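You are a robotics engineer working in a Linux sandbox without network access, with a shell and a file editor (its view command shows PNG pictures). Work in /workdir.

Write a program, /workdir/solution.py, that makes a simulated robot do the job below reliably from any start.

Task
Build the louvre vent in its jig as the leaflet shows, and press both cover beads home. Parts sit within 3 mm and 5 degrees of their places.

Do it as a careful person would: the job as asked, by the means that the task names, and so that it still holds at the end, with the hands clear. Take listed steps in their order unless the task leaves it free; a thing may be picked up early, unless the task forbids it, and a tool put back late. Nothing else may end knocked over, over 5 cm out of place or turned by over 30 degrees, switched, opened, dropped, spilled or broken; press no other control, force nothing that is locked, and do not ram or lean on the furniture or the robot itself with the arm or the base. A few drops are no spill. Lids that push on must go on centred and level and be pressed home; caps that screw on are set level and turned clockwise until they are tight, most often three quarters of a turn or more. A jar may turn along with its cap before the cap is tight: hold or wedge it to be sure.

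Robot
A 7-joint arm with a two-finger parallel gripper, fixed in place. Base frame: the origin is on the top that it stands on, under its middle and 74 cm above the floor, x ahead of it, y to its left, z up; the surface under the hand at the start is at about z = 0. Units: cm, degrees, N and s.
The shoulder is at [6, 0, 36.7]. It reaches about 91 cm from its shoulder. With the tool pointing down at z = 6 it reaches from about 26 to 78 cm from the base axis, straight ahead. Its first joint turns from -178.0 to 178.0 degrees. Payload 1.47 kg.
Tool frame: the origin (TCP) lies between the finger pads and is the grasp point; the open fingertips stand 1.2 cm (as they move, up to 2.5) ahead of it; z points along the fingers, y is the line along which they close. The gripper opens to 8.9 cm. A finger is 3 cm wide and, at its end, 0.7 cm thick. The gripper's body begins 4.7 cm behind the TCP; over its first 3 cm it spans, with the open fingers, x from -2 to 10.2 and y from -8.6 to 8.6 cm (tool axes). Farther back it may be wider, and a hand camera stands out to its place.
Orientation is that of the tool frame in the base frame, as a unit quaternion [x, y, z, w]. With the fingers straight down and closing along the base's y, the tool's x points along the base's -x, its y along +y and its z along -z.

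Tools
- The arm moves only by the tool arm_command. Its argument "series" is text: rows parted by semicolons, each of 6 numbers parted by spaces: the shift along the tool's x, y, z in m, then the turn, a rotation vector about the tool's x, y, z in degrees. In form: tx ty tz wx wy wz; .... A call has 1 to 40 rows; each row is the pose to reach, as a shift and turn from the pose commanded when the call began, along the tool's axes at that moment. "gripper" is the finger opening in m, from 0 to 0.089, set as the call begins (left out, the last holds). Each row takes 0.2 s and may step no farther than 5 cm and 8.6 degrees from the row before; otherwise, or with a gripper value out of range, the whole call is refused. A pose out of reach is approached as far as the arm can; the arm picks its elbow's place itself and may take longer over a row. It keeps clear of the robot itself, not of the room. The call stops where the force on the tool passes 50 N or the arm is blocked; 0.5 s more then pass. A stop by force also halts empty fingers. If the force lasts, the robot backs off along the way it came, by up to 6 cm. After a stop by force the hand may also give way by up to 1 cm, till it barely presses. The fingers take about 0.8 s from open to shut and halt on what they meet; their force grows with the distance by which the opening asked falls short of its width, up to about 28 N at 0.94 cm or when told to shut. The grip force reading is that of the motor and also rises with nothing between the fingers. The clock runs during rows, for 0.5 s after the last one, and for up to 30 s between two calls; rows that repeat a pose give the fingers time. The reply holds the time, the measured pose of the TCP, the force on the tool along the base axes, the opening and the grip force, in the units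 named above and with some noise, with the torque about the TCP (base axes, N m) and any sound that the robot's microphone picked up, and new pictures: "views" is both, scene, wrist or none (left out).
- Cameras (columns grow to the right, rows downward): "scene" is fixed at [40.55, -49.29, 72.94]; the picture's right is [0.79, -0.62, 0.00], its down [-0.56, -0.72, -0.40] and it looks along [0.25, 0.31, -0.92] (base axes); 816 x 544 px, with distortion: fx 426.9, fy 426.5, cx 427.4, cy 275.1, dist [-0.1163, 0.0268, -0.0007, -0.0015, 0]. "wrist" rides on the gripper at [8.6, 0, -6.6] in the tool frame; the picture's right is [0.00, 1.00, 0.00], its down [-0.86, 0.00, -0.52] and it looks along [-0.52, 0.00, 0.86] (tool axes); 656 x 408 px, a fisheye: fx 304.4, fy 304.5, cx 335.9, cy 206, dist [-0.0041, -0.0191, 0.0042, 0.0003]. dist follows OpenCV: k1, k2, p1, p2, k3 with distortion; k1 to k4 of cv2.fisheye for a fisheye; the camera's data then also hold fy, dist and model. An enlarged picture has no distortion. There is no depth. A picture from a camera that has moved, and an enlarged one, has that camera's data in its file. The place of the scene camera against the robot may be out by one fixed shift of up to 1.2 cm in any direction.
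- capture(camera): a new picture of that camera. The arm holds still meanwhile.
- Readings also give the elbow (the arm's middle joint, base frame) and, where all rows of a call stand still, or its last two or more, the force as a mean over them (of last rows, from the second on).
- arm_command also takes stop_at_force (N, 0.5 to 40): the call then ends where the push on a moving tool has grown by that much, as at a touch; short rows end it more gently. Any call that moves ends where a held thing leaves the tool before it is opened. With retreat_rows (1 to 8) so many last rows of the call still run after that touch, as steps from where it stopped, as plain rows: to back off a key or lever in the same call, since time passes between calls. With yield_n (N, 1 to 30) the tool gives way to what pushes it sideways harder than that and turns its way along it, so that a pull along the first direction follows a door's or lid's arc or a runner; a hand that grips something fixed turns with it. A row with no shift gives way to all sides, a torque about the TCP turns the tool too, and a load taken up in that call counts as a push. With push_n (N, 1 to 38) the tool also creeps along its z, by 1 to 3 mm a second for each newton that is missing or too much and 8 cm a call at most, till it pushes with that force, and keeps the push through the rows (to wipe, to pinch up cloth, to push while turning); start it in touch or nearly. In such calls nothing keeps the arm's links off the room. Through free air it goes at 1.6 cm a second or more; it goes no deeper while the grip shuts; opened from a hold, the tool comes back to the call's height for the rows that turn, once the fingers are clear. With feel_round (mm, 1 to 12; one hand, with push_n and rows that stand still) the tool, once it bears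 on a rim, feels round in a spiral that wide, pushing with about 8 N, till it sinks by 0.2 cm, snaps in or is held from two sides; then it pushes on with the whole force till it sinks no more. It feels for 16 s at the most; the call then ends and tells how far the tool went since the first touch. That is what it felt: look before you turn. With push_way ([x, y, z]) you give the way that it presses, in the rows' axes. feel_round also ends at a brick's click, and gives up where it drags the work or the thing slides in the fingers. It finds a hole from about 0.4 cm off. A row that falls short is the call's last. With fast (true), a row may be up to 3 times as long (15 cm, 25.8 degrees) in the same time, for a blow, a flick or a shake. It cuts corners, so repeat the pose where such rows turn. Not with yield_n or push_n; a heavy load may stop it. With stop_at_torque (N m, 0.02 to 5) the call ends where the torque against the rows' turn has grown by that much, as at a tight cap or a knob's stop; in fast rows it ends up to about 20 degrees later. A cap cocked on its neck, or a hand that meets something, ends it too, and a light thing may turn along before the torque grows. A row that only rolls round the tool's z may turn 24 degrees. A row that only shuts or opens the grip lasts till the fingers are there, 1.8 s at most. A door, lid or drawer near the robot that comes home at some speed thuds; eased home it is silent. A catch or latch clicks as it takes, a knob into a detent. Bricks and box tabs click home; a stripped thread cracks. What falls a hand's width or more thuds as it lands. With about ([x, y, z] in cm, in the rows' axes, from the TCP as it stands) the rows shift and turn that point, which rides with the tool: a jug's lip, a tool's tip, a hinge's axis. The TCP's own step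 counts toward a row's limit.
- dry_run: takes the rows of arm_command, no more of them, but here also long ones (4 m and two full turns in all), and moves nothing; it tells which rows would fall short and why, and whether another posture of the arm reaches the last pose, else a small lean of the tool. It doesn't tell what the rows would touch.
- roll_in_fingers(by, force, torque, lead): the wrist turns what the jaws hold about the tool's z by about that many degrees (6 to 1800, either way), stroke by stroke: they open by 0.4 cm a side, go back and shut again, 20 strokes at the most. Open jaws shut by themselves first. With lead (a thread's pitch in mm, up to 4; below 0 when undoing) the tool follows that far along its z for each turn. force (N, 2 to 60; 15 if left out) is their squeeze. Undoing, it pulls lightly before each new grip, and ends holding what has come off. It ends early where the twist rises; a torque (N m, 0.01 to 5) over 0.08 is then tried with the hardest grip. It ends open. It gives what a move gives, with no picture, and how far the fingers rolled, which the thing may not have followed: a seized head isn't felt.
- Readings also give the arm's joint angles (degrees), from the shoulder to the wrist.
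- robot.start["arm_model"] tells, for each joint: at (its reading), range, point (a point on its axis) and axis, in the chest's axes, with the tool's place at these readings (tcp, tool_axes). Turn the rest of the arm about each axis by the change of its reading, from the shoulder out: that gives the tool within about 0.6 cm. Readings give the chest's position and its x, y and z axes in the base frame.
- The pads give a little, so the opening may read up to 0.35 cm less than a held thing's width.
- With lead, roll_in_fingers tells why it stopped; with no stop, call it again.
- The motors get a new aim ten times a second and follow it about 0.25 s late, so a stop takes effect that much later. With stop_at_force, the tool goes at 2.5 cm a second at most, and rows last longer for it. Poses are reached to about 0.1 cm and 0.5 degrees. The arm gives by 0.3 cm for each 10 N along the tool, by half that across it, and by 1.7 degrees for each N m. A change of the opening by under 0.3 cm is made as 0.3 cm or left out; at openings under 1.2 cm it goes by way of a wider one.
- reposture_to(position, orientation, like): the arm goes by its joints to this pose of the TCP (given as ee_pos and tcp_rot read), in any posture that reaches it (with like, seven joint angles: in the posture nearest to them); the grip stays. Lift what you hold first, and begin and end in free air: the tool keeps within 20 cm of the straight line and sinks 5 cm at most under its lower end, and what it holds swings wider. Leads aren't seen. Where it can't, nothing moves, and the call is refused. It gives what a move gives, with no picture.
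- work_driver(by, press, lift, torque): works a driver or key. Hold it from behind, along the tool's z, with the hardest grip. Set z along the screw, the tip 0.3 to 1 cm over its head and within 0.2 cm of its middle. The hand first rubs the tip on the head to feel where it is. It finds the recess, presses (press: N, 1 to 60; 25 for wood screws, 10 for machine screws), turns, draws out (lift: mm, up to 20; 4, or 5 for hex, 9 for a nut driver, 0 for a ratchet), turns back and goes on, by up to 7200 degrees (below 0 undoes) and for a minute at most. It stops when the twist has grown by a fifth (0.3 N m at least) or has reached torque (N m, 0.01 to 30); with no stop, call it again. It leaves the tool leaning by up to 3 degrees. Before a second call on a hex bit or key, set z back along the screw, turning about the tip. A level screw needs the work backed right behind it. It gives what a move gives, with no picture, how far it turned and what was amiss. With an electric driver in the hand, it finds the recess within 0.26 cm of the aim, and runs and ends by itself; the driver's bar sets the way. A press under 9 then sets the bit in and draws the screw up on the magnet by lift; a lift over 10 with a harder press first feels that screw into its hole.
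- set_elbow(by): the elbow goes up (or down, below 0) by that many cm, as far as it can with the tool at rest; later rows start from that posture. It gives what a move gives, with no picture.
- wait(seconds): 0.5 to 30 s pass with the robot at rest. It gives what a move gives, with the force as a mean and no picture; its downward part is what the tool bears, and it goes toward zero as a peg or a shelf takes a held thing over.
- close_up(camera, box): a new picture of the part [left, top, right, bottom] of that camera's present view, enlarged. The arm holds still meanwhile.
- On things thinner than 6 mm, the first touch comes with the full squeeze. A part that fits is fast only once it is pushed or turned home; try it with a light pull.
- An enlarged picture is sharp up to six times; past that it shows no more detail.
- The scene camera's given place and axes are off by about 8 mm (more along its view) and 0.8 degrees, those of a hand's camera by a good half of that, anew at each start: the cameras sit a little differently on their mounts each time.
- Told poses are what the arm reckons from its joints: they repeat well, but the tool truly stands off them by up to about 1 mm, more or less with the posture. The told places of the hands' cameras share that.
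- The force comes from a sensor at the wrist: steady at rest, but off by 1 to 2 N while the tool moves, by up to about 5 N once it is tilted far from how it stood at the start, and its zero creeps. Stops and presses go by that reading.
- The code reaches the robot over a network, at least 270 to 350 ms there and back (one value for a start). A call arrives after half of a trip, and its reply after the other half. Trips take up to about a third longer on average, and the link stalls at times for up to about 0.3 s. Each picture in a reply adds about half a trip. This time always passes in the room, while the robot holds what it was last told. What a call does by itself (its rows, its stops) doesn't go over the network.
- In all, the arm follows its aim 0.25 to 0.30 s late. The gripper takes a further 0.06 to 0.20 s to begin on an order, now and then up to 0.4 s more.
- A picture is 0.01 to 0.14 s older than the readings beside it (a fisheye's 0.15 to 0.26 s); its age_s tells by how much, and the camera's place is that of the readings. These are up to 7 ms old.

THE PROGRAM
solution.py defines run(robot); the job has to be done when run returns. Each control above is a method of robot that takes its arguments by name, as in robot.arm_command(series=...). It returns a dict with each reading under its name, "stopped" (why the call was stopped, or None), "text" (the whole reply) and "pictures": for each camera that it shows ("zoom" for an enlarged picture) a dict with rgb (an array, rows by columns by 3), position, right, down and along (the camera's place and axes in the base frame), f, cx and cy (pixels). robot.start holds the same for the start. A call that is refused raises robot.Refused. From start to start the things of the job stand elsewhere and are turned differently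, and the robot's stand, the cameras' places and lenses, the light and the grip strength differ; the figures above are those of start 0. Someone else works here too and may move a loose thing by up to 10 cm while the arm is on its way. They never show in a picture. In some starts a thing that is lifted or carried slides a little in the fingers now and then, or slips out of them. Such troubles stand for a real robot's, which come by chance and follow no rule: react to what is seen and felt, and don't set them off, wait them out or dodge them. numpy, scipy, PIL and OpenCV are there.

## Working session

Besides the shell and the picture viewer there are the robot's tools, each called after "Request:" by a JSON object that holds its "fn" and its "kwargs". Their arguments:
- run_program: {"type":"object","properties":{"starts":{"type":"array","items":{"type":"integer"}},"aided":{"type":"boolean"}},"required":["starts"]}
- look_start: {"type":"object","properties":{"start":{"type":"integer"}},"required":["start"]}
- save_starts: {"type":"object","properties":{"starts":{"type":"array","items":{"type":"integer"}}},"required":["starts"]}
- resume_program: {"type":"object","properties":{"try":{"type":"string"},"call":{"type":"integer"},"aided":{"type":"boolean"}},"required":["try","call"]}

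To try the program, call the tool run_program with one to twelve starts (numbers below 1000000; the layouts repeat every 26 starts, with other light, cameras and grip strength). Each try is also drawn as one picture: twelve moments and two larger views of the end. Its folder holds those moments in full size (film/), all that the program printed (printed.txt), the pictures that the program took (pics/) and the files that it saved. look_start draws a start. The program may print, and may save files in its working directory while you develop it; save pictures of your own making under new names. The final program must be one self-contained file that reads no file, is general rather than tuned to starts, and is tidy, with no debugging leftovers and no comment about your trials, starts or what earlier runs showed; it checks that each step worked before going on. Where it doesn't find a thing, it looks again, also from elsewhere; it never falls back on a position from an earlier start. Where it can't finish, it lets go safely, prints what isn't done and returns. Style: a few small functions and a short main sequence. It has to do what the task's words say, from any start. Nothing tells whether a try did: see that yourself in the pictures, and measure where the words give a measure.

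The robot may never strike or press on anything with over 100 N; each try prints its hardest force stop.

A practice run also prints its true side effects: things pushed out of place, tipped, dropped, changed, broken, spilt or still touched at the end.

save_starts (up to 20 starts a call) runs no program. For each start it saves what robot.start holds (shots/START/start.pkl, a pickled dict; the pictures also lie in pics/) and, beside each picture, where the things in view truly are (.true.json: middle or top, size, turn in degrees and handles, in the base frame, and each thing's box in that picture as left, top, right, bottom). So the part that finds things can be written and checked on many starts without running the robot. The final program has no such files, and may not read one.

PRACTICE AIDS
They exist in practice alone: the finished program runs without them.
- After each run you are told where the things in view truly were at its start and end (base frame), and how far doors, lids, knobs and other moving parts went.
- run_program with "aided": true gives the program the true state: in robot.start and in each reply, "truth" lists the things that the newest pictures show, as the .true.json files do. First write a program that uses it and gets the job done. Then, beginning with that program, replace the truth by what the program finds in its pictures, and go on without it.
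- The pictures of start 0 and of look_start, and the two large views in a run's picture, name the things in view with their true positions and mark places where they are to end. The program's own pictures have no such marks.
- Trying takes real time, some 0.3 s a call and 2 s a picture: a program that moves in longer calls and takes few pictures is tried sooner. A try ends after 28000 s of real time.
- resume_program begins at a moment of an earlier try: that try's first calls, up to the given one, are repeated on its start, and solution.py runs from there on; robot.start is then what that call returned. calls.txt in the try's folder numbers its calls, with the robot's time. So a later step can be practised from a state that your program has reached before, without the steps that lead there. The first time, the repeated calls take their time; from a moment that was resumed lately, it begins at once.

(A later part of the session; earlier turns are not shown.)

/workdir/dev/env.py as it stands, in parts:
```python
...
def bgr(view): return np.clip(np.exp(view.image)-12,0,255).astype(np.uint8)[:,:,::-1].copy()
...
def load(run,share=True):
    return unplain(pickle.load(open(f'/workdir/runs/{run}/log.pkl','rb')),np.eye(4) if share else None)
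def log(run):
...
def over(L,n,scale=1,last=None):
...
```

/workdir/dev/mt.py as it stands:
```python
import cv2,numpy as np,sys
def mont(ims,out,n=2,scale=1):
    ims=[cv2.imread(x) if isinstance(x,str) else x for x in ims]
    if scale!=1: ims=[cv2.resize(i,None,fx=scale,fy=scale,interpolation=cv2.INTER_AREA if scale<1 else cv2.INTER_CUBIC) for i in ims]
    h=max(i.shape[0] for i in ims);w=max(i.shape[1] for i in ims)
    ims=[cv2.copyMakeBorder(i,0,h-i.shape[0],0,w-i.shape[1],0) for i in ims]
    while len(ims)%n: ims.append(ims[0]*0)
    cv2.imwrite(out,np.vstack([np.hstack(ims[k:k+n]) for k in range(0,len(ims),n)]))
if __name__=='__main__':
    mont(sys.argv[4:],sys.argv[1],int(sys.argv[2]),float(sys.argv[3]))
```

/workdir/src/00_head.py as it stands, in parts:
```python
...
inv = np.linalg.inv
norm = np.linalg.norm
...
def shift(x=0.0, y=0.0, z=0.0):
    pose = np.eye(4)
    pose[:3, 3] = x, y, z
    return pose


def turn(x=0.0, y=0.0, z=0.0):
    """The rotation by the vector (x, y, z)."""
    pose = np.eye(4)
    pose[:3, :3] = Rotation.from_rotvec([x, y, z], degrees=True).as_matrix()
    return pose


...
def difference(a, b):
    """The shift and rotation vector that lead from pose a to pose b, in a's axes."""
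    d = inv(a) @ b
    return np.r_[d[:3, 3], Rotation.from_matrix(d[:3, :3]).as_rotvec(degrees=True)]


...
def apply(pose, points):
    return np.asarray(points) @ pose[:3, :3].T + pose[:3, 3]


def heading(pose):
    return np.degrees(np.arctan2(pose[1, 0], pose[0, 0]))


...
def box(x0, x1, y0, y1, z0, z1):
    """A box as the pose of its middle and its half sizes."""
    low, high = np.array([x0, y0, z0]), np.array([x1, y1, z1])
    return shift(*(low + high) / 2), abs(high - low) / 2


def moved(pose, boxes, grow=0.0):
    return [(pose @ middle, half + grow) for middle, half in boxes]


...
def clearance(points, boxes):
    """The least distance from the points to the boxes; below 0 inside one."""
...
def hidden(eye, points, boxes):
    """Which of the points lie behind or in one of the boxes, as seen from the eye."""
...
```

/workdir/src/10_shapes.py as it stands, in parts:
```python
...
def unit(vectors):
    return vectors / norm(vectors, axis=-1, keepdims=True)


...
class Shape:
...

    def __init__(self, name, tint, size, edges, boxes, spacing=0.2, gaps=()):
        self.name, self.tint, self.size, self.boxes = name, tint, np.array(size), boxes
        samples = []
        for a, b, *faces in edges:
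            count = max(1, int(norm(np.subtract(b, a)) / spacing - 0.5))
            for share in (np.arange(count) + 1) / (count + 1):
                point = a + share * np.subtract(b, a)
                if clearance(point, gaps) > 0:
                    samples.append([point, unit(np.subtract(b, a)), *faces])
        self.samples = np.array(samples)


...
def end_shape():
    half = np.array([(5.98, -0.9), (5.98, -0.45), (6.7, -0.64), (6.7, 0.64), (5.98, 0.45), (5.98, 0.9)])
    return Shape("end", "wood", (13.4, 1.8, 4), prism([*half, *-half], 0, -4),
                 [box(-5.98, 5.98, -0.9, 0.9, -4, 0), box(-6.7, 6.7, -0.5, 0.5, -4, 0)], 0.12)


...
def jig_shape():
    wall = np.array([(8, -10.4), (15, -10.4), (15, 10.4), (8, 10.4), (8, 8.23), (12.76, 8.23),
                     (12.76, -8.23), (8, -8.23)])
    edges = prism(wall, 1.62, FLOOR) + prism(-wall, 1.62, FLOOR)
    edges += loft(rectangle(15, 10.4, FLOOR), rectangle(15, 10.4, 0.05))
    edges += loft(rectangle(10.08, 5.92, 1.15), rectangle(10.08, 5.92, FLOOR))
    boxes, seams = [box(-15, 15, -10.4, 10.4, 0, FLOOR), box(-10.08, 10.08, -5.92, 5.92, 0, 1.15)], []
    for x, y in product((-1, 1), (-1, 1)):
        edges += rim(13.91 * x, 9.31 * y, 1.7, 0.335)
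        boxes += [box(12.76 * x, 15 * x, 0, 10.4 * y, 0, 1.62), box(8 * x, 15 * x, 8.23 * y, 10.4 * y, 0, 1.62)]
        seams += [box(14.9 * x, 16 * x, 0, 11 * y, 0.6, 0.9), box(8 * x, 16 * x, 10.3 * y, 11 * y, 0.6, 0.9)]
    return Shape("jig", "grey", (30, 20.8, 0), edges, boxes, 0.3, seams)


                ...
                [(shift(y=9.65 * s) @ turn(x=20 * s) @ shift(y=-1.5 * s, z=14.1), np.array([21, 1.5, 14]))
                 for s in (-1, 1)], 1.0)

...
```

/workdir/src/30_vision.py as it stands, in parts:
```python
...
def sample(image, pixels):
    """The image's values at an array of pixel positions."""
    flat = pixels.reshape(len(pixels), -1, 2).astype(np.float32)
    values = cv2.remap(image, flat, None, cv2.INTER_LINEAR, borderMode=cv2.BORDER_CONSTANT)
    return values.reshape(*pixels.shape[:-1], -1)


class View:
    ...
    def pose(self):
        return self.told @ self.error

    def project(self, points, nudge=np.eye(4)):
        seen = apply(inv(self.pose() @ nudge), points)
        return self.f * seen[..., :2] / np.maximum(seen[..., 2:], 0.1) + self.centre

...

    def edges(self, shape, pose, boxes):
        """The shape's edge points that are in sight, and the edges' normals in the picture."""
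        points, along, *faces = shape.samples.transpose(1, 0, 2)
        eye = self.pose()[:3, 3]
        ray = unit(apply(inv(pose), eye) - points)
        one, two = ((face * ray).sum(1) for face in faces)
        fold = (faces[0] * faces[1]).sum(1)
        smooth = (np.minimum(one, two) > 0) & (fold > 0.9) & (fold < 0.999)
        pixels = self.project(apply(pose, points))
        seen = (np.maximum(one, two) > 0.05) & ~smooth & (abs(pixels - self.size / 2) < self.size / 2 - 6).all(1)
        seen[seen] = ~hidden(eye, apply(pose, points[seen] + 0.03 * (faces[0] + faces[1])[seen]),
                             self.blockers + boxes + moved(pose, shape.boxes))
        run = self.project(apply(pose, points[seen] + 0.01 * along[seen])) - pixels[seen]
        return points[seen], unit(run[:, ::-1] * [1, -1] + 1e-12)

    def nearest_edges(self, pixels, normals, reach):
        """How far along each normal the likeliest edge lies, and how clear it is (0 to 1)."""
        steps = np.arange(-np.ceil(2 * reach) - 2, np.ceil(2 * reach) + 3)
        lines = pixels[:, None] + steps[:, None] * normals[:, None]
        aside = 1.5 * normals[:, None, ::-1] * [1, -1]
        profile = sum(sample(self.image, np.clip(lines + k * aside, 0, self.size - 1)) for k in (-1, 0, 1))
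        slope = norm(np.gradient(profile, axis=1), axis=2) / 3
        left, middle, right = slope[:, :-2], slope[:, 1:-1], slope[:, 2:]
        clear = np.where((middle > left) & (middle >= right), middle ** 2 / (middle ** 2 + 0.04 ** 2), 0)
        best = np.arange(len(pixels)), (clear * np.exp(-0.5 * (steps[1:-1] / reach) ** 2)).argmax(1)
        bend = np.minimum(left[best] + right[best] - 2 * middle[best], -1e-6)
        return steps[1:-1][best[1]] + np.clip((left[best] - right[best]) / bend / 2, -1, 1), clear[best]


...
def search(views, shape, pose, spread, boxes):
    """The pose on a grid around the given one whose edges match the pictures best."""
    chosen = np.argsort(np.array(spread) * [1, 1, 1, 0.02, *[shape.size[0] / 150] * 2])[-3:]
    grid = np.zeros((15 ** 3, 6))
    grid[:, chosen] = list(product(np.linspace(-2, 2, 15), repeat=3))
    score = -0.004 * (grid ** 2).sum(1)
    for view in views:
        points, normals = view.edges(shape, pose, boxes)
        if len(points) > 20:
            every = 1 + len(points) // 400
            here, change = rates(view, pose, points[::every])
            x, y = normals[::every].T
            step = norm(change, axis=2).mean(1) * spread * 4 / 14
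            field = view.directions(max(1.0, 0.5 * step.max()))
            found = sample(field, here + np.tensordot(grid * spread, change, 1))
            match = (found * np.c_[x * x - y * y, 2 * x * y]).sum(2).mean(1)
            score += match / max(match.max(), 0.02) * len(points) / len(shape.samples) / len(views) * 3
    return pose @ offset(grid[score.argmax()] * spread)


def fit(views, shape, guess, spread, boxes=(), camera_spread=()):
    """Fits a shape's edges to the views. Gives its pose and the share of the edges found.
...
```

View /workdir/pics/m.png

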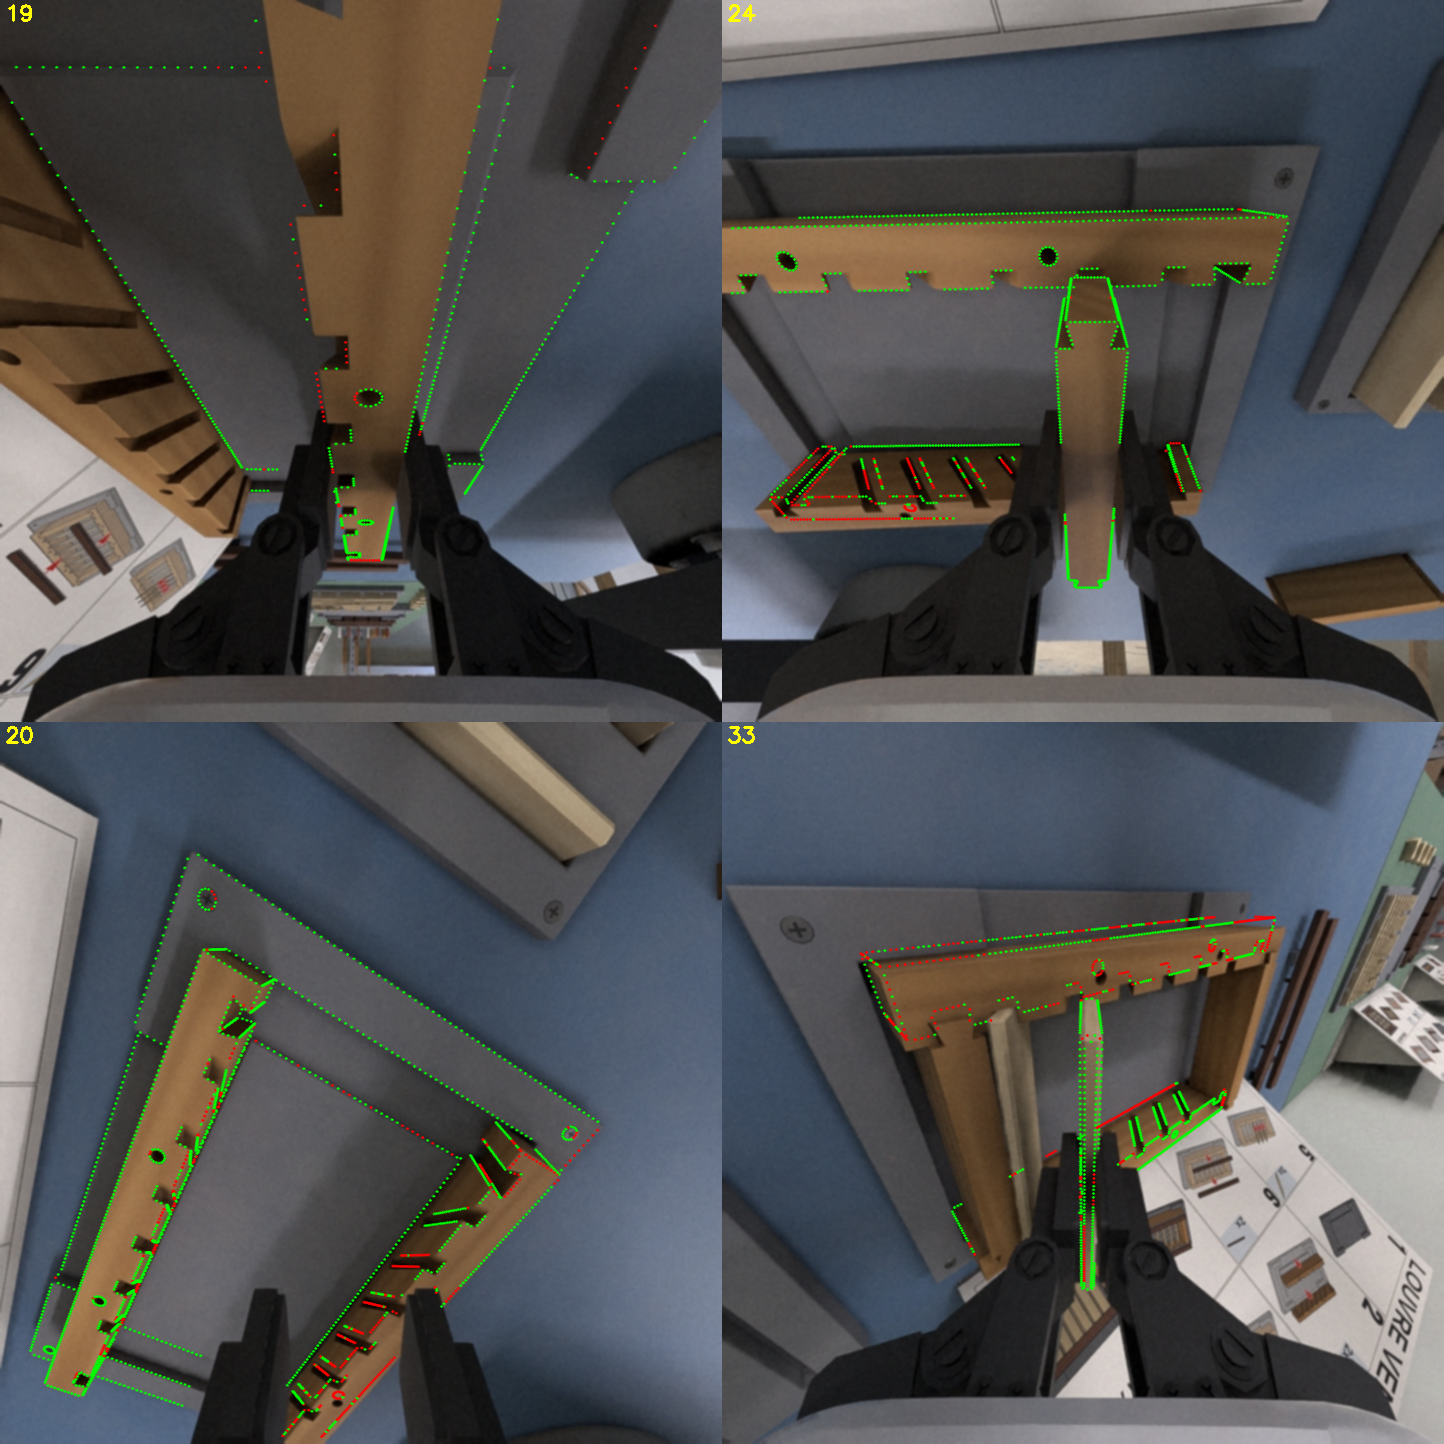

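```bash
cd /workdir/dev && cat > z1.py <<'E'
from env import *
L=log('014')
def crop(n,x0,y0,x1,y1,s,raw=False):
    im=over(L,n,s) if not raw else cv2.resize(bgr(L['views'][n]),None,fx=s,fy=s,interpolation=cv2.INTER_CUBIC)
    return im[int(y0*s):int(y1*s),int(x0*s):int(x1*s)]
mont([crop(19,230,100,470,400,2.4),crop(16,230,100,470,400,2.4),crop(33,300,230,370,380,4.8),crop(33,300,230,370,380,4.8,1)],'/workdir/pics/m.png',4)
im=cv2.imread('/workdir/pics/m.png');im=im[:,im.sum((0,2))>0];cv2.imwrite('/workdir/pics/m.png',im)
print([ (v.n,v.opening,v.f) for v in L['views'][14:36]])
E
python3 z1.py
```

```text
[(14, 8.89, 454.4), (15, 3.56, 569.8), (16, 2.2, 271.6), (17, 2.84, 445.2), (18, 3.56, 567.4), (19, 2.2, 271.6), (20, 2.88, 416.1), (21, 2.88, 447.7), (22, 2.88, 821.2), (23, 3.17, 795.8), (24, 1.8, 271.6), (25, 2.52, 947.9), (26, 3.2, 759.6), (27, 1.8, 271.6), (28, 2.52, 449.0), (29, 2.52, 449.0), (30, 2.02, 827.7), (31, 0.61, 271.6), (32, 2.02, 827.2), (33, 0.61, 271.6), (34, 2.02, 827.7), (35, 0.61, 271.6)]
```

View /workdir/pics/m.png

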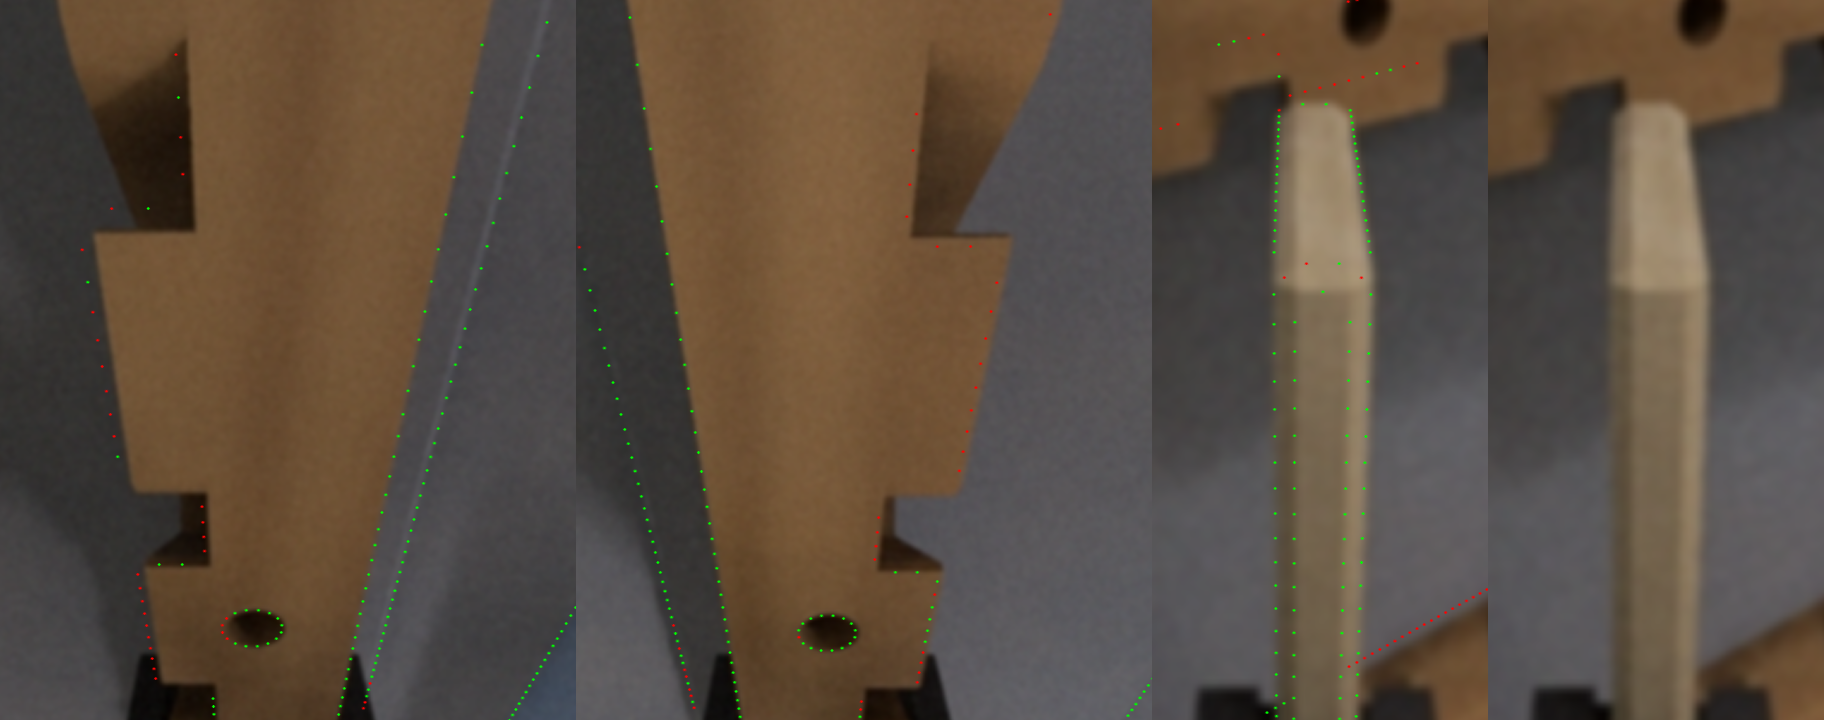

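```bash
cd /workdir && python3 - <<'E'
p='src/30_vision.py';s=open(p).read()
a=s.index('    def edges(self');b=s.index('    def nearest_edges')
s=s[:a]+'''    def edges(self, shape, pose, boxes):
        """The shape's edge points that are in sight, 3 pixels apart, and their normals in the picture."""
        points, along, *faces = shape.samples.transpose(1, 0, 2)
        eye = self.pose()[:3, 3]
        ray = unit(apply(inv(pose), eye) - points)
        one, two = ((face * ray).sum(1) for face in faces)
        fold = (faces[0] * faces[1]).sum(1)
        smooth = (np.minimum(one, two) > 0) & (fold > 0.9) & (fold < 0.999)
        pixels = self.project(apply(pose, points))
        run = self.project(apply(pose, points + along)) - pixels
        seen = (np.maximum(one, two) > 0.05) & ~smooth & (abs(pixels - self.size / 2) < self.size / 2 - 6).all(1)
        seen &= np.diff(np.cumsum(seen * norm(run, axis=1)) // 3, prepend=0) > 0
        seen[seen] = ~hidden(eye, apply(pose, points[seen] + 0.03 * (faces[0] + faces[1])[seen]),
                             self.blockers + boxes + moved(pose, shape.boxes))
        return points[seen], unit(run[seen, ::-1] * [1, -1] + 1e-12)

'''+s[b:]
s=s.replace('''    score = -0.004 * (grid ** 2).sum(1)
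    for view in views:
        points, normals = view.edges(shape, pose, boxes)
        if len(points) > 20:''','''    score, edges = -0.004 * (grid ** 2).sum(1), [view.edges(shape, pose, boxes) for view in views]
    for view, (points, normals) in zip(views, edges):
        if len(points) > 20:''')
s=s.replace("score += match / max(match.max(), 0.02) * len(points) / len(shape.samples) / len(views) * 3","score += match / max(match.max(), 0.02) * len(points) / sum(len(seen) for seen, _ in edges)")
open(p,'w').write(s)
p='src/10_shapes.py';s=open(p).read()
s=s.replace('''    def __init__(self, name, tint, size, edges, boxes, spacing=0.2, gaps=()):
        self.name, self.tint, self.size, self.boxes = name, tint, np.array(size), boxes
        samples = []
        for a, b, *faces in edges:
            count = max(1, int(norm(np.subtract(b, a)) / spacing - 0.5))
            for share in (np.arange(count) + 1) / (count + 1):
                point = a + share * np.subtract(b, a)
                if clearance(point, gaps) > 0:
                    samples.append([point, unit(np.subtract(b, a)), *faces])
        self.samples = np.array(samples)
''','''    def __init__(self, name, tint, size, edges, boxes, spacing=0.06, gaps=()):
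        self.name, self.tint, self.size, self.boxes = name, tint, np.array(size), boxes
        samples = []
        for a, b, *faces in edges:
            count = max(2, int(norm(np.subtract(b, a)) / spacing))
            step = np.subtract(b, a) / count
            samples += [[a + k * step, step, *faces] for k in range(1, count)]
        self.samples = np.array([sample for sample in samples if not gaps or clearance(sample[0], gaps) > 0])
''')
s=s.replace("box(-6.7, 6.7, -0.5, 0.5, -4, 0)], 0.12)","box(-6.7, 6.7, -0.5, 0.5, -4, 0)])").replace("edges, boxes, 0.3, seams)","edges, boxes, 0.12, seams)").replace("for s in (-1, 1)], 1.0)","for s in (-1, 1)], 0.5)")
open(p,'w').write(s)
E
cd dev; cat > z2.py <<'E'
from env import *
L=log('014')
for f in L['fits']:
    if f['shape']!='group' and f['views'][0] in (15,16,18,19,20,23,24,27,30,31,33):
        t=time.time();p,s=fit(f['V'],f['S'],f['guess'],f['spread'],f['boxes'])
        print(f['shape'],f['views'],round(f['share'],2),round(s,2),difference(f['guess'],p),f'{time.time()-t:.2f}s');f['pose']=p
L['fits']=[f for f in L['fits'] if f['shape']!='group']
def crop(n,x0,y0,x1,y1,s):
    return over(L,n,s)[int(y0*s):int(y1*s),int(x0*s):int(x1*s)]
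mont([crop(n,230,100,470,550,2) for n in (16,19,24)],'/workdir/pics/m.png',3)
E
time python3 z2.py
```

```text
side [15] 0.96 0.98 [ 0.04 -0.01  0.02  0.02 -0.14 -0.07] 0.15s
side [16] 0.78 0.61 [-0.3  -0.11 -0.15 -0.01  0.69  0.24] 0.11s
side [18] 0.96 0.98 [ 0.01  0.01  0.03 -0.03 -0.19 -0.05] 0.12s
side [19] 0.77 0.63 [-0.36 -0.06  0.21 -0.02 -0.89  0.27] 0.09s
side [20, 21] 0.47 0.49 [-0.25 -0.2   0.03 -0.02  0.   -0.03] 0.24s
side [20, 21] 0.88 0.9 [-0.03 -0.01  0.12  0.07  0.01 -0.05] 0.21s
jig [20, 21] 0.91 0.92 [-0.03  0.   -0.05  0.09  0.06  0.02] 0.28s
end [23] 0.97 0.97 [ 0.04  0.01  0.03 -0.12  0.09  0.03] 0.11s
end [24] 0.96 0.94 [-0.18  0.01  0.05  0.06 -0.22  0.08] 0.07s
end [27] 0.94 0.93 [ 0.   -0.    0.06  0.11  0.55 -0.06] 0.08s
slat [30] 0.85 0.88 [ 0.03  0.11  0.09 -0.1  -0.02  0.02] 0.13s
slat [31] 0.8 0.82 [-0.03  0.12 -0.   -0.02  0.07 -0.02] 0.08s
slat [33] 0.83 0.84 [-0.    0.1   0.02 -0.05 -0.02 -0.09] 0.08s
real	0m4.098s
user	0m5.347s
sys	0m0.353s
```

View /workdir/pics/m.png

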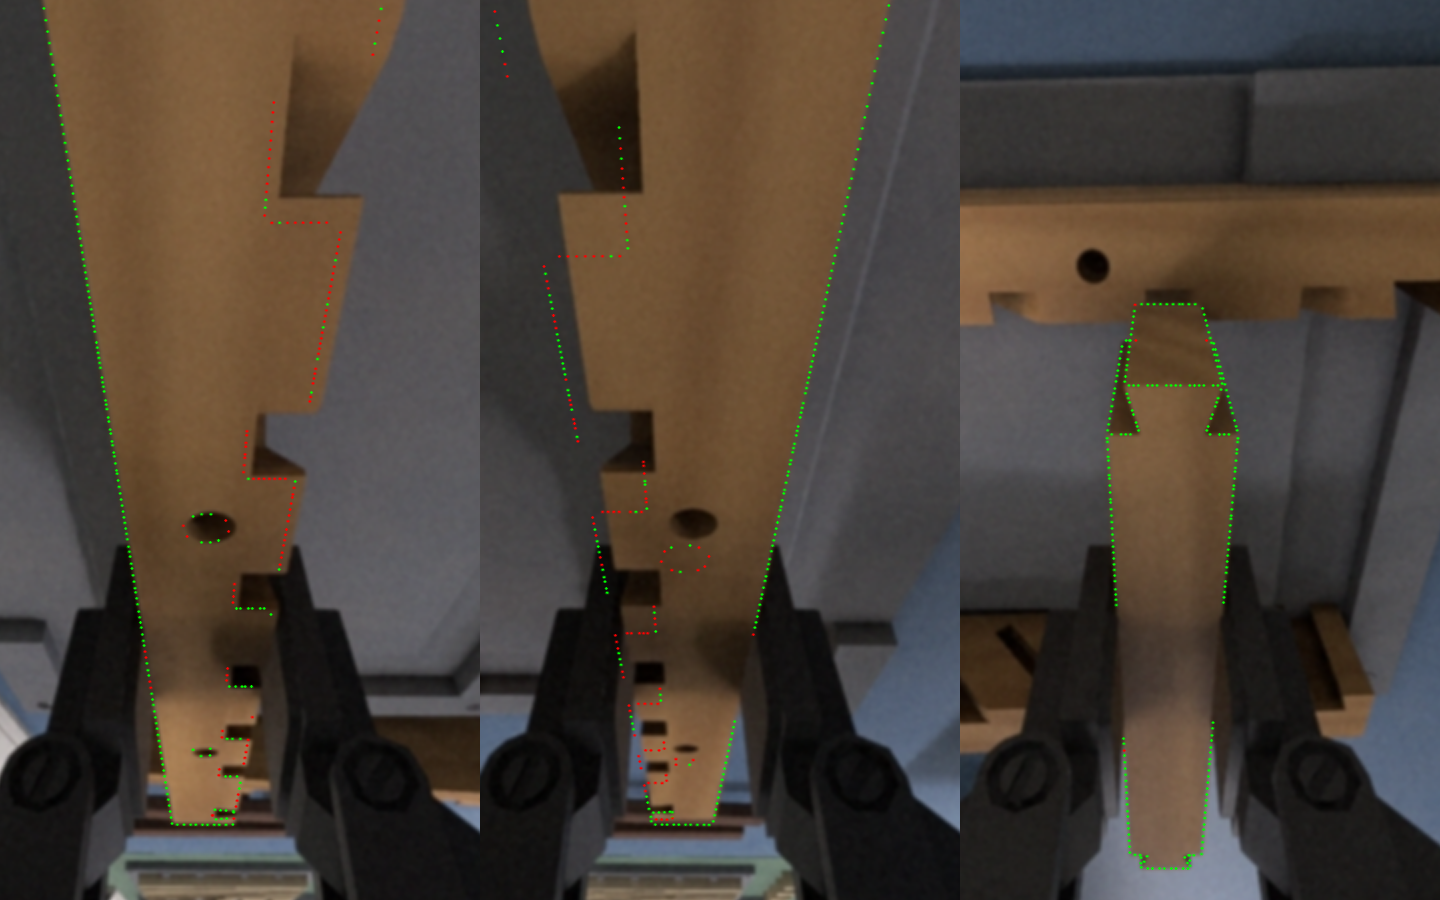

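```bash
cd /workdir/dev; cat > z3.py <<'E'
from env import *
L=log('014')
import builtins
_s=search
def nos(v,s,p,sp,b): return p
import env;env.search=nos
for f in L['fits']:
    if f['shape']!='group' and f['views'][0] in (16,19,24,27):
        R=[]
        for dx,dy,dz in product((-.2,0,.2),(-.12,0,.12),(-.1,0,.1)):
            g=f['guess']@shift(dx,dy,dz)
            p,s=fit(f['V'],f['S'],g,[.3,.2,.2,.3,1,.6],f['boxes']);R.append((s,p))
        R.sort(key=lambda r:-r[0])
        for s,p in R[:3]: print(f['shape'],f['views'],round(s,2),difference(f['guess'],p),(inv(f['V'][0].tcp)@p)[:3,3],(inv(f['V'][0].tcp)@p)[:3,0]*57.3)
        f['pose']=R[0][1]
L['fits']=[f for f in L['fits'] if f['shape']!='group']
def crop(n,x0,y0,x1,y1,s):
    return over(L,n,s)[int(y0*s):int(y1*s),int(x0*s):int(x1*s)]
mont([crop(n,230,100,470,550,2) for n in (16,19)],'/workdir/pics/m.png',2)
E
time python3 z3.py
```

```text
side [16] 0.95 [-0.01 -0.16  0.02  0.05  0.02  0.17] [-0.47  0.16  0.73] [ 55.35  -0.17 -14.81]
side [16] 0.95 [-0.01 -0.16  0.02  0.05  0.02  0.17] [-0.47  0.16  0.73] [ 55.35  -0.17 -14.81]
side [16] 0.95 [-0.01 -0.16  0.02  0.05  0.01  0.17] [-0.47  0.16  0.73] [ 55.35  -0.17 -14.82]
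side [19] 0.92 [-0.04 -0.14 -0.06 -0.05 -0.26  0.09] [-0.48  0.14  0.81] [ 55.28  -0.09 -15.08]
side [19] 0.91 [-0.03 -0.14 -0.05 -0.04 -0.24  0.09] [-0.48  0.14  0.81] [ 55.28  -0.09 -15.07]
side [19] 0.9 [-0.04 -0.14  0.   -0.03  0.12  0.07] [-0.5   0.14  0.76] [ 55.38  -0.07 -14.71]
end [24] 0.95 [-0.18  0.01  0.06  0.05 -0.24  0.09] [-1.18 -0.01  0.51] [57.3  -0.09 -0.24]
end [24] 0.94 [-0.17  0.01  0.07  0.04 -0.29  0.09] [-1.17 -0.01  0.5 ] [57.3  -0.09 -0.29]
end [24] 0.94 [-0.17  0.01  0.07  0.05 -0.27  0.08] [-1.17 -0.01  0.5 ] [57.3  -0.08 -0.27]
end [27] 0.94 [ 0.01  0.    0.08  0.13  0.69 -0.08] [-1.44 -0.    0.93] [ 55.52   0.08 -14.16]
end [27] 0.94 [ 0.01  0.    0.09  0.13  0.69 -0.09] [-1.43 -0.    0.93] [ 55.52   0.09 -14.16]
end [27] 0.93 [ 0.    0.    0.07  0.11  0.69 -0.09] [-1.44 -0.    0.94] [ 55.52   0.09 -14.17]
real	0m5.210s
user	0m5.112s
sys	0m0.279s
```

View /workdir/pics/m.png

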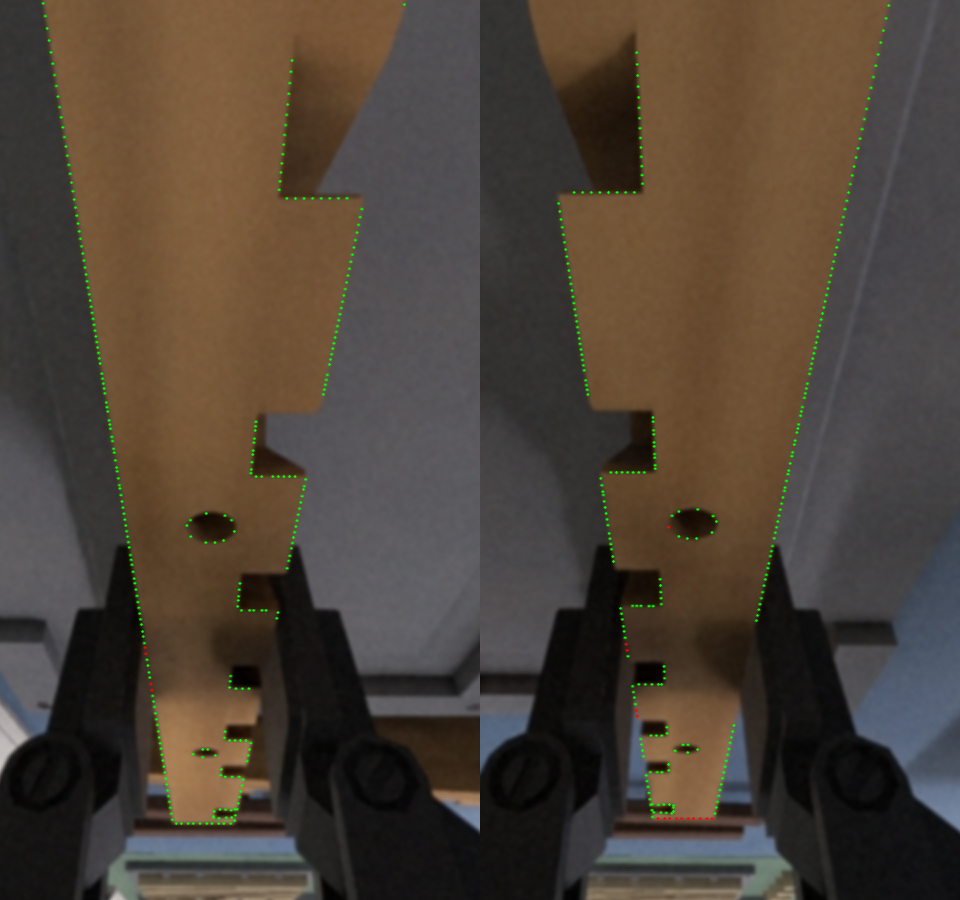

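```bash
cd /workdir/dev; cat > z4.py <<'E'
from env import *
L=log('014')
for v in L['views']:
    if v.f<272: print(v.n,difference(v.tcp@shift(8.6,0,-6.6)@turn(y=-31.2)@turn(z=90),v.told),v.centre,v.tcp[:3,3], difference(np.eye(4),v.error))
E
python3 z4.py; sed -n 95,125p ../runs/014_start24/calls.txt | tr '\n' ';'
```

```text
0 [ 0.12 -0.01 -0.07  0.15 -0.03 -0.03] [327.6 332.6] [ -1.27 -41.35  41.03] [-0.15 -0.09  0.62 -0.02 -0.27 -0.11]
1 [ 0.1   0.07 -0.09  0.14  0.01 -0.01] [327.6 332.6] [ 17.61 -40.38  40.98] [-0.15 -0.09  0.62 -0.02 -0.27 -0.11]
2 [ 0.04  0.08 -0.09  0.14  0.05  0.02] [327.6 332.6] [ 34.11 -31.19  40.94] [-0.15 -0.09  0.62 -0.02 -0.27 -0.11]
3 [-0.04  0.09 -0.08  0.13  0.13 -0.02] [327.6 332.6] [ 44.95 -15.73  40.97] [-0.15 -0.09  0.62 -0.02 -0.27 -0.11]
4 [-0.1   0.07 -0.06  0.09  0.08 -0.01] [327.6 332.6] [47.95  2.96 40.99] [-0.15 -0.09  0.62 -0.02 -0.27 -0.11]
5 [-0.1   0.06 -0.06  0.02  0.05 -0.  ] [327.6 332.6] [42.4  20.92 41.05] [-0.15 -0.09  0.62 -0.02 -0.27 -0.11]
6 [-0.12  0.03 -0.09  0.05  0.02  0.03] [327.6 332.6] [29.53 34.73 41.03] [-0.15 -0.09  0.62 -0.02 -0.27 -0.11]
7 [-0.1  -0.07 -0.1  -0.04  0.06  0.03] [327.6 332.6] [11.85 41.51 41.  ] [-0.15 -0.09  0.62 -0.02 -0.27 -0.11]
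8 [-0.08 -0.09 -0.13  0.04  0.02 -0.06] [327.6 332.6] [-6.87 39.93 40.96] [-0.15 -0.09  0.62 -0.02 -0.27 -0.11]
16 [ 0.13  0.05 -0.07  0.2   0.08  0.01] [327.6 332.6] [ 37.49 -13.04   6.79] [-0.15 -0.09  0.62 -0.02 -0.27 -0.11]
19 [ 0.1   0.07 -0.    0.12  0.04 -0.03] [327.6 332.6] [ 32.25 -13.08   6.82] [-0.15 -0.09  0.62 -0.02 -0.27 -0.11]
24 [-0.07  0.12 -0.03  0.13  0.09 -0.02] [327.6 332.6] [ 35.77 -18.47   9.73] [-0.15 -0.09  0.62 -0.02 -0.27 -0.11]
27 [-0.05  0.11 -0.02  0.11  0.08  0.04] [327.6 332.6] [36.43 -6.24  9.92] [-0.15 -0.09  0.62 -0.02 -0.27 -0.11]
31 [ 0.09 -0.09 -0.09  0.11 -0.04 -0.08] [327.6 332.6] [ 33.67 -25.48  10.46] [-0.15 -0.09  0.62 -0.02 -0.27 -0.11]
33 [ 0.09 -0.11 -0.14  0.04 -0.06  0.03] [327.6 332.6] [ 33.63 -22.37  10.48] [-0.15 -0.09  0.62 -0.02 -0.27 -0.11]
35 [ 0.09 -0.12 -0.11  0.04 -0.09 -0.05] [327.6 332.6] [ 33.6  -19.29  10.47] [-0.15 -0.09  0.62 -0.02 -0.27 -0.11]
37 [ 0.08 -0.12 -0.07  0.04 -0.01 -0.05] [327.6 332.6] [ 33.56 -16.21  10.47] [-0.15 -0.09  0.62 -0.02 -0.27 -0.11]
39 [ 0.1  -0.1  -0.12  0.05 -0.11 -0.09] [327.6 332.6] [ 33.55 -13.07  10.43] [-0.15 -0.09  0.62 -0.02 -0.27 -0.11]
41 [-0.05  0.08  0.    0.05 -0.    0.1 ] [327.6 332.6] [35.54 -9.98 10.47] [-0.15 -0.09  0.62 -0.02 -0.27 -0.11]
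95 196.1 s arm_command;96 198.1 s reposture_to;97 199.4 s wait;98 201.4 s arm_command;99 202.7 s wait;100 203.0 s close_up;101 205.2 s arm_command;102 206.4 s wait;103 207.9 s arm_command;104 209.2 s wait;105 210.6 s arm_command;106 211.9 s wait;107 213.4 s arm_command;108 214.7 s wait;109 216.8 s arm_command;110 218.5 s arm_command;111 220.1 s arm_command;112 221.7 s reposture_to;113 223.0 s wait;114 223.3 s close_up;115 225.1 s reposture_to;116 226.4 s wait;117 226.7 s close_up;118 230.0 s reposture_to;119 231.3 s wait;120 231.6 s close_up;121 233.9 s arm_command;122 236.8 s reposture_to;123 238.1 s wait;124 238.3 s close_up;125 240.3 s arm_command;
```

```bash
cd /workdir/dev; cat > z4.py <<'E'
from env import *
L=log('014')
A=[];b=[]
for v in L['views']:
    A.append(np.c_[v.tcp[:3,:3],np.eye(3)]);b.append(v.told[:3,3]-v.tcp[:3,3])
x=np.linalg.lstsq(np.vstack(A),np.concatenate(b),rcond=None)[0];print(x)
for v,a,bb in zip(L['views'],A,b): print(v.n,bb-v.tcp[:3,:3]@[8.6,0,-6.6],bb-a@x,v.tcp[:3,3].round(0),round(heading(v.tcp)))
E
python3 z4.py | awk 'NR<3 || NR%2==0'; python3 - <<'E'
import pickle,numpy as np
from scipy.spatial.transform import Rotation as R
for n in range(0,26,3):
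    s=pickle.load(open(f'/workdir/shots/{n}/start.pkl','rb'));p=s['pictures']['wrist']
    print(n,(R.from_quat(s['tcp_rot']).as_matrix().T@(p['position']-np.array(s['ee_pos']))).round(2),s['ee_pos'],np.round(np.array(s['arm_model']['tcp'])+s['chest position'],2),s['chest position'])
E
```

```text
[ 8.64  0.   -6.63 -0.1   0.06  0.05]
0 [-0.13  0.    0.07] [-0.01 -0.03 -0.02] [ -1. -41.  41.] -100
2 [-0.07  0.02  0.1 ] [ 0.01 -0.01  0.01] [ 34. -31.  41.] -48
4 [-0.07  0.1   0.07] [ 0.01  0.04 -0.02] [48.  3. 41.] 4
6 [-0.11  0.06  0.1 ] [-0.02 -0.02  0.  ] [30. 35. 41.] 56
8 [-0.11  0.08  0.11] [-0.   -0.01  0.01] [-7. 40. 41.] 108
10 [-0.06  0.03  0.08] [ 0.01 -0.   -0.  ] [ 35. -13.  16.] -30
12 [-0.1   0.07  0.12] [-0.   -0.    0.02] [ 30. -21.  13.] 60
14 [-0.11  0.02  0.09] [-0.01 -0.01 -0.  ] [30. 18. 18.] -90
16 [-0.13 -0.02  0.08] [-0.02 -0.02  0.01] [ 37. -13.   7.] -90
18 [-0.04  0.05  0.07] [0.01 0.01 0.  ] [29.  6. 13.] -11
20 [-0.08  0.03  0.07] [ 0.    0.01 -0.01] [ 35. -20.  17.] -60
22 [-0.06  0.07  0.05] [ 0.01  0.04 -0.04] [ 23. -42.  19.] -30
24 [-0.09  0.07  0.09] [-0.03  0.02  0.01] [ 36. -18.  10.] -1
26 [-0.07 -0.    0.04] [ 0.01 -0.01 -0.03] [ 10. -45.  13.] -69
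28 [-0.05  0.    0.09] [ 0.02 -0.03  0.01] [ 35. -20.  17.] -30
30 [-0.13  0.06  0.09] [0.01 0.   0.01] [ 39. -34.  14.] -180
32 [-0.14  0.03  0.1 ] [ 0.01 -0.03  0.02] [ 39. -38.  14.] -180
34 [-0.15  0.06  0.07] [-0.01 -0.   -0.01] [ 39. -41.  14.] -180
36 [-0.17  0.06  0.11] [-0.02 -0.    0.03] [ 39. -45.  14.] -180
38 [-0.14  0.05  0.09] [ 0.01 -0.01  0.01] [ 39. -48.  14.] -180
40 [-0.15  0.08  0.1 ] [0.   0.02 0.02] [ 39. -52.  14.] 180
42 [-0.05  0.05  0.05] [ 0.01 -0.   -0.04] [ 35. -20.  17.] 0
44 [-0.09  0.09  0.07] [-0.02  0.   -0.01] [39. 21. 19.] 60
0 [ 8.55  0.02 -6.68] [22.74, -29.45, 29.67] [ 22.74 -29.47  29.68] [-0.0, -0.01, 36.71]
3 [ 8.57 -0.03 -6.7 ] [19.79, 35.31, 27.51] [19.78 35.29 27.53] [-0.01, -0.01, 36.71]
6 [ 8.68  0.09 -6.69] [46.15, -3.71, 28.06] [46.14 -3.7  28.03] [-0.01, 0.0, 36.67]
9 [ 8.66  0.11 -6.69] [32.84, -30.45, 30.83] [ 32.86 -30.47  30.86] [0.01, -0.01, 36.71]
12 [ 8.78 -0.02 -6.7 ] [35.36, -23.02, 24.06] [ 35.37 -23.04  24.07] [0.01, -0.0, 36.71]
15 [ 8.4  -0.02 -6.03] [45.18, 10.08, 34.86] [45.19 10.09 34.84] [0.0, 0.01, 36.68]
18 [ 8.7   0.08 -6.68] [41.12, -23.62, 24.98] [ 41.1  -23.61  24.97] [-0.01, 0.01, 36.7]
21 [ 8.7   0.1  -6.69] [45.13, -10.43, 28.76] [ 45.11 -10.46  28.76] [-0.01, -0.0, 36.7]
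24 [ 8.76  0.05 -6.71] [37.8, -22.12, 25.1] [ 37.78 -22.13  25.14] [-0.01, 0.0, 36.72]
```

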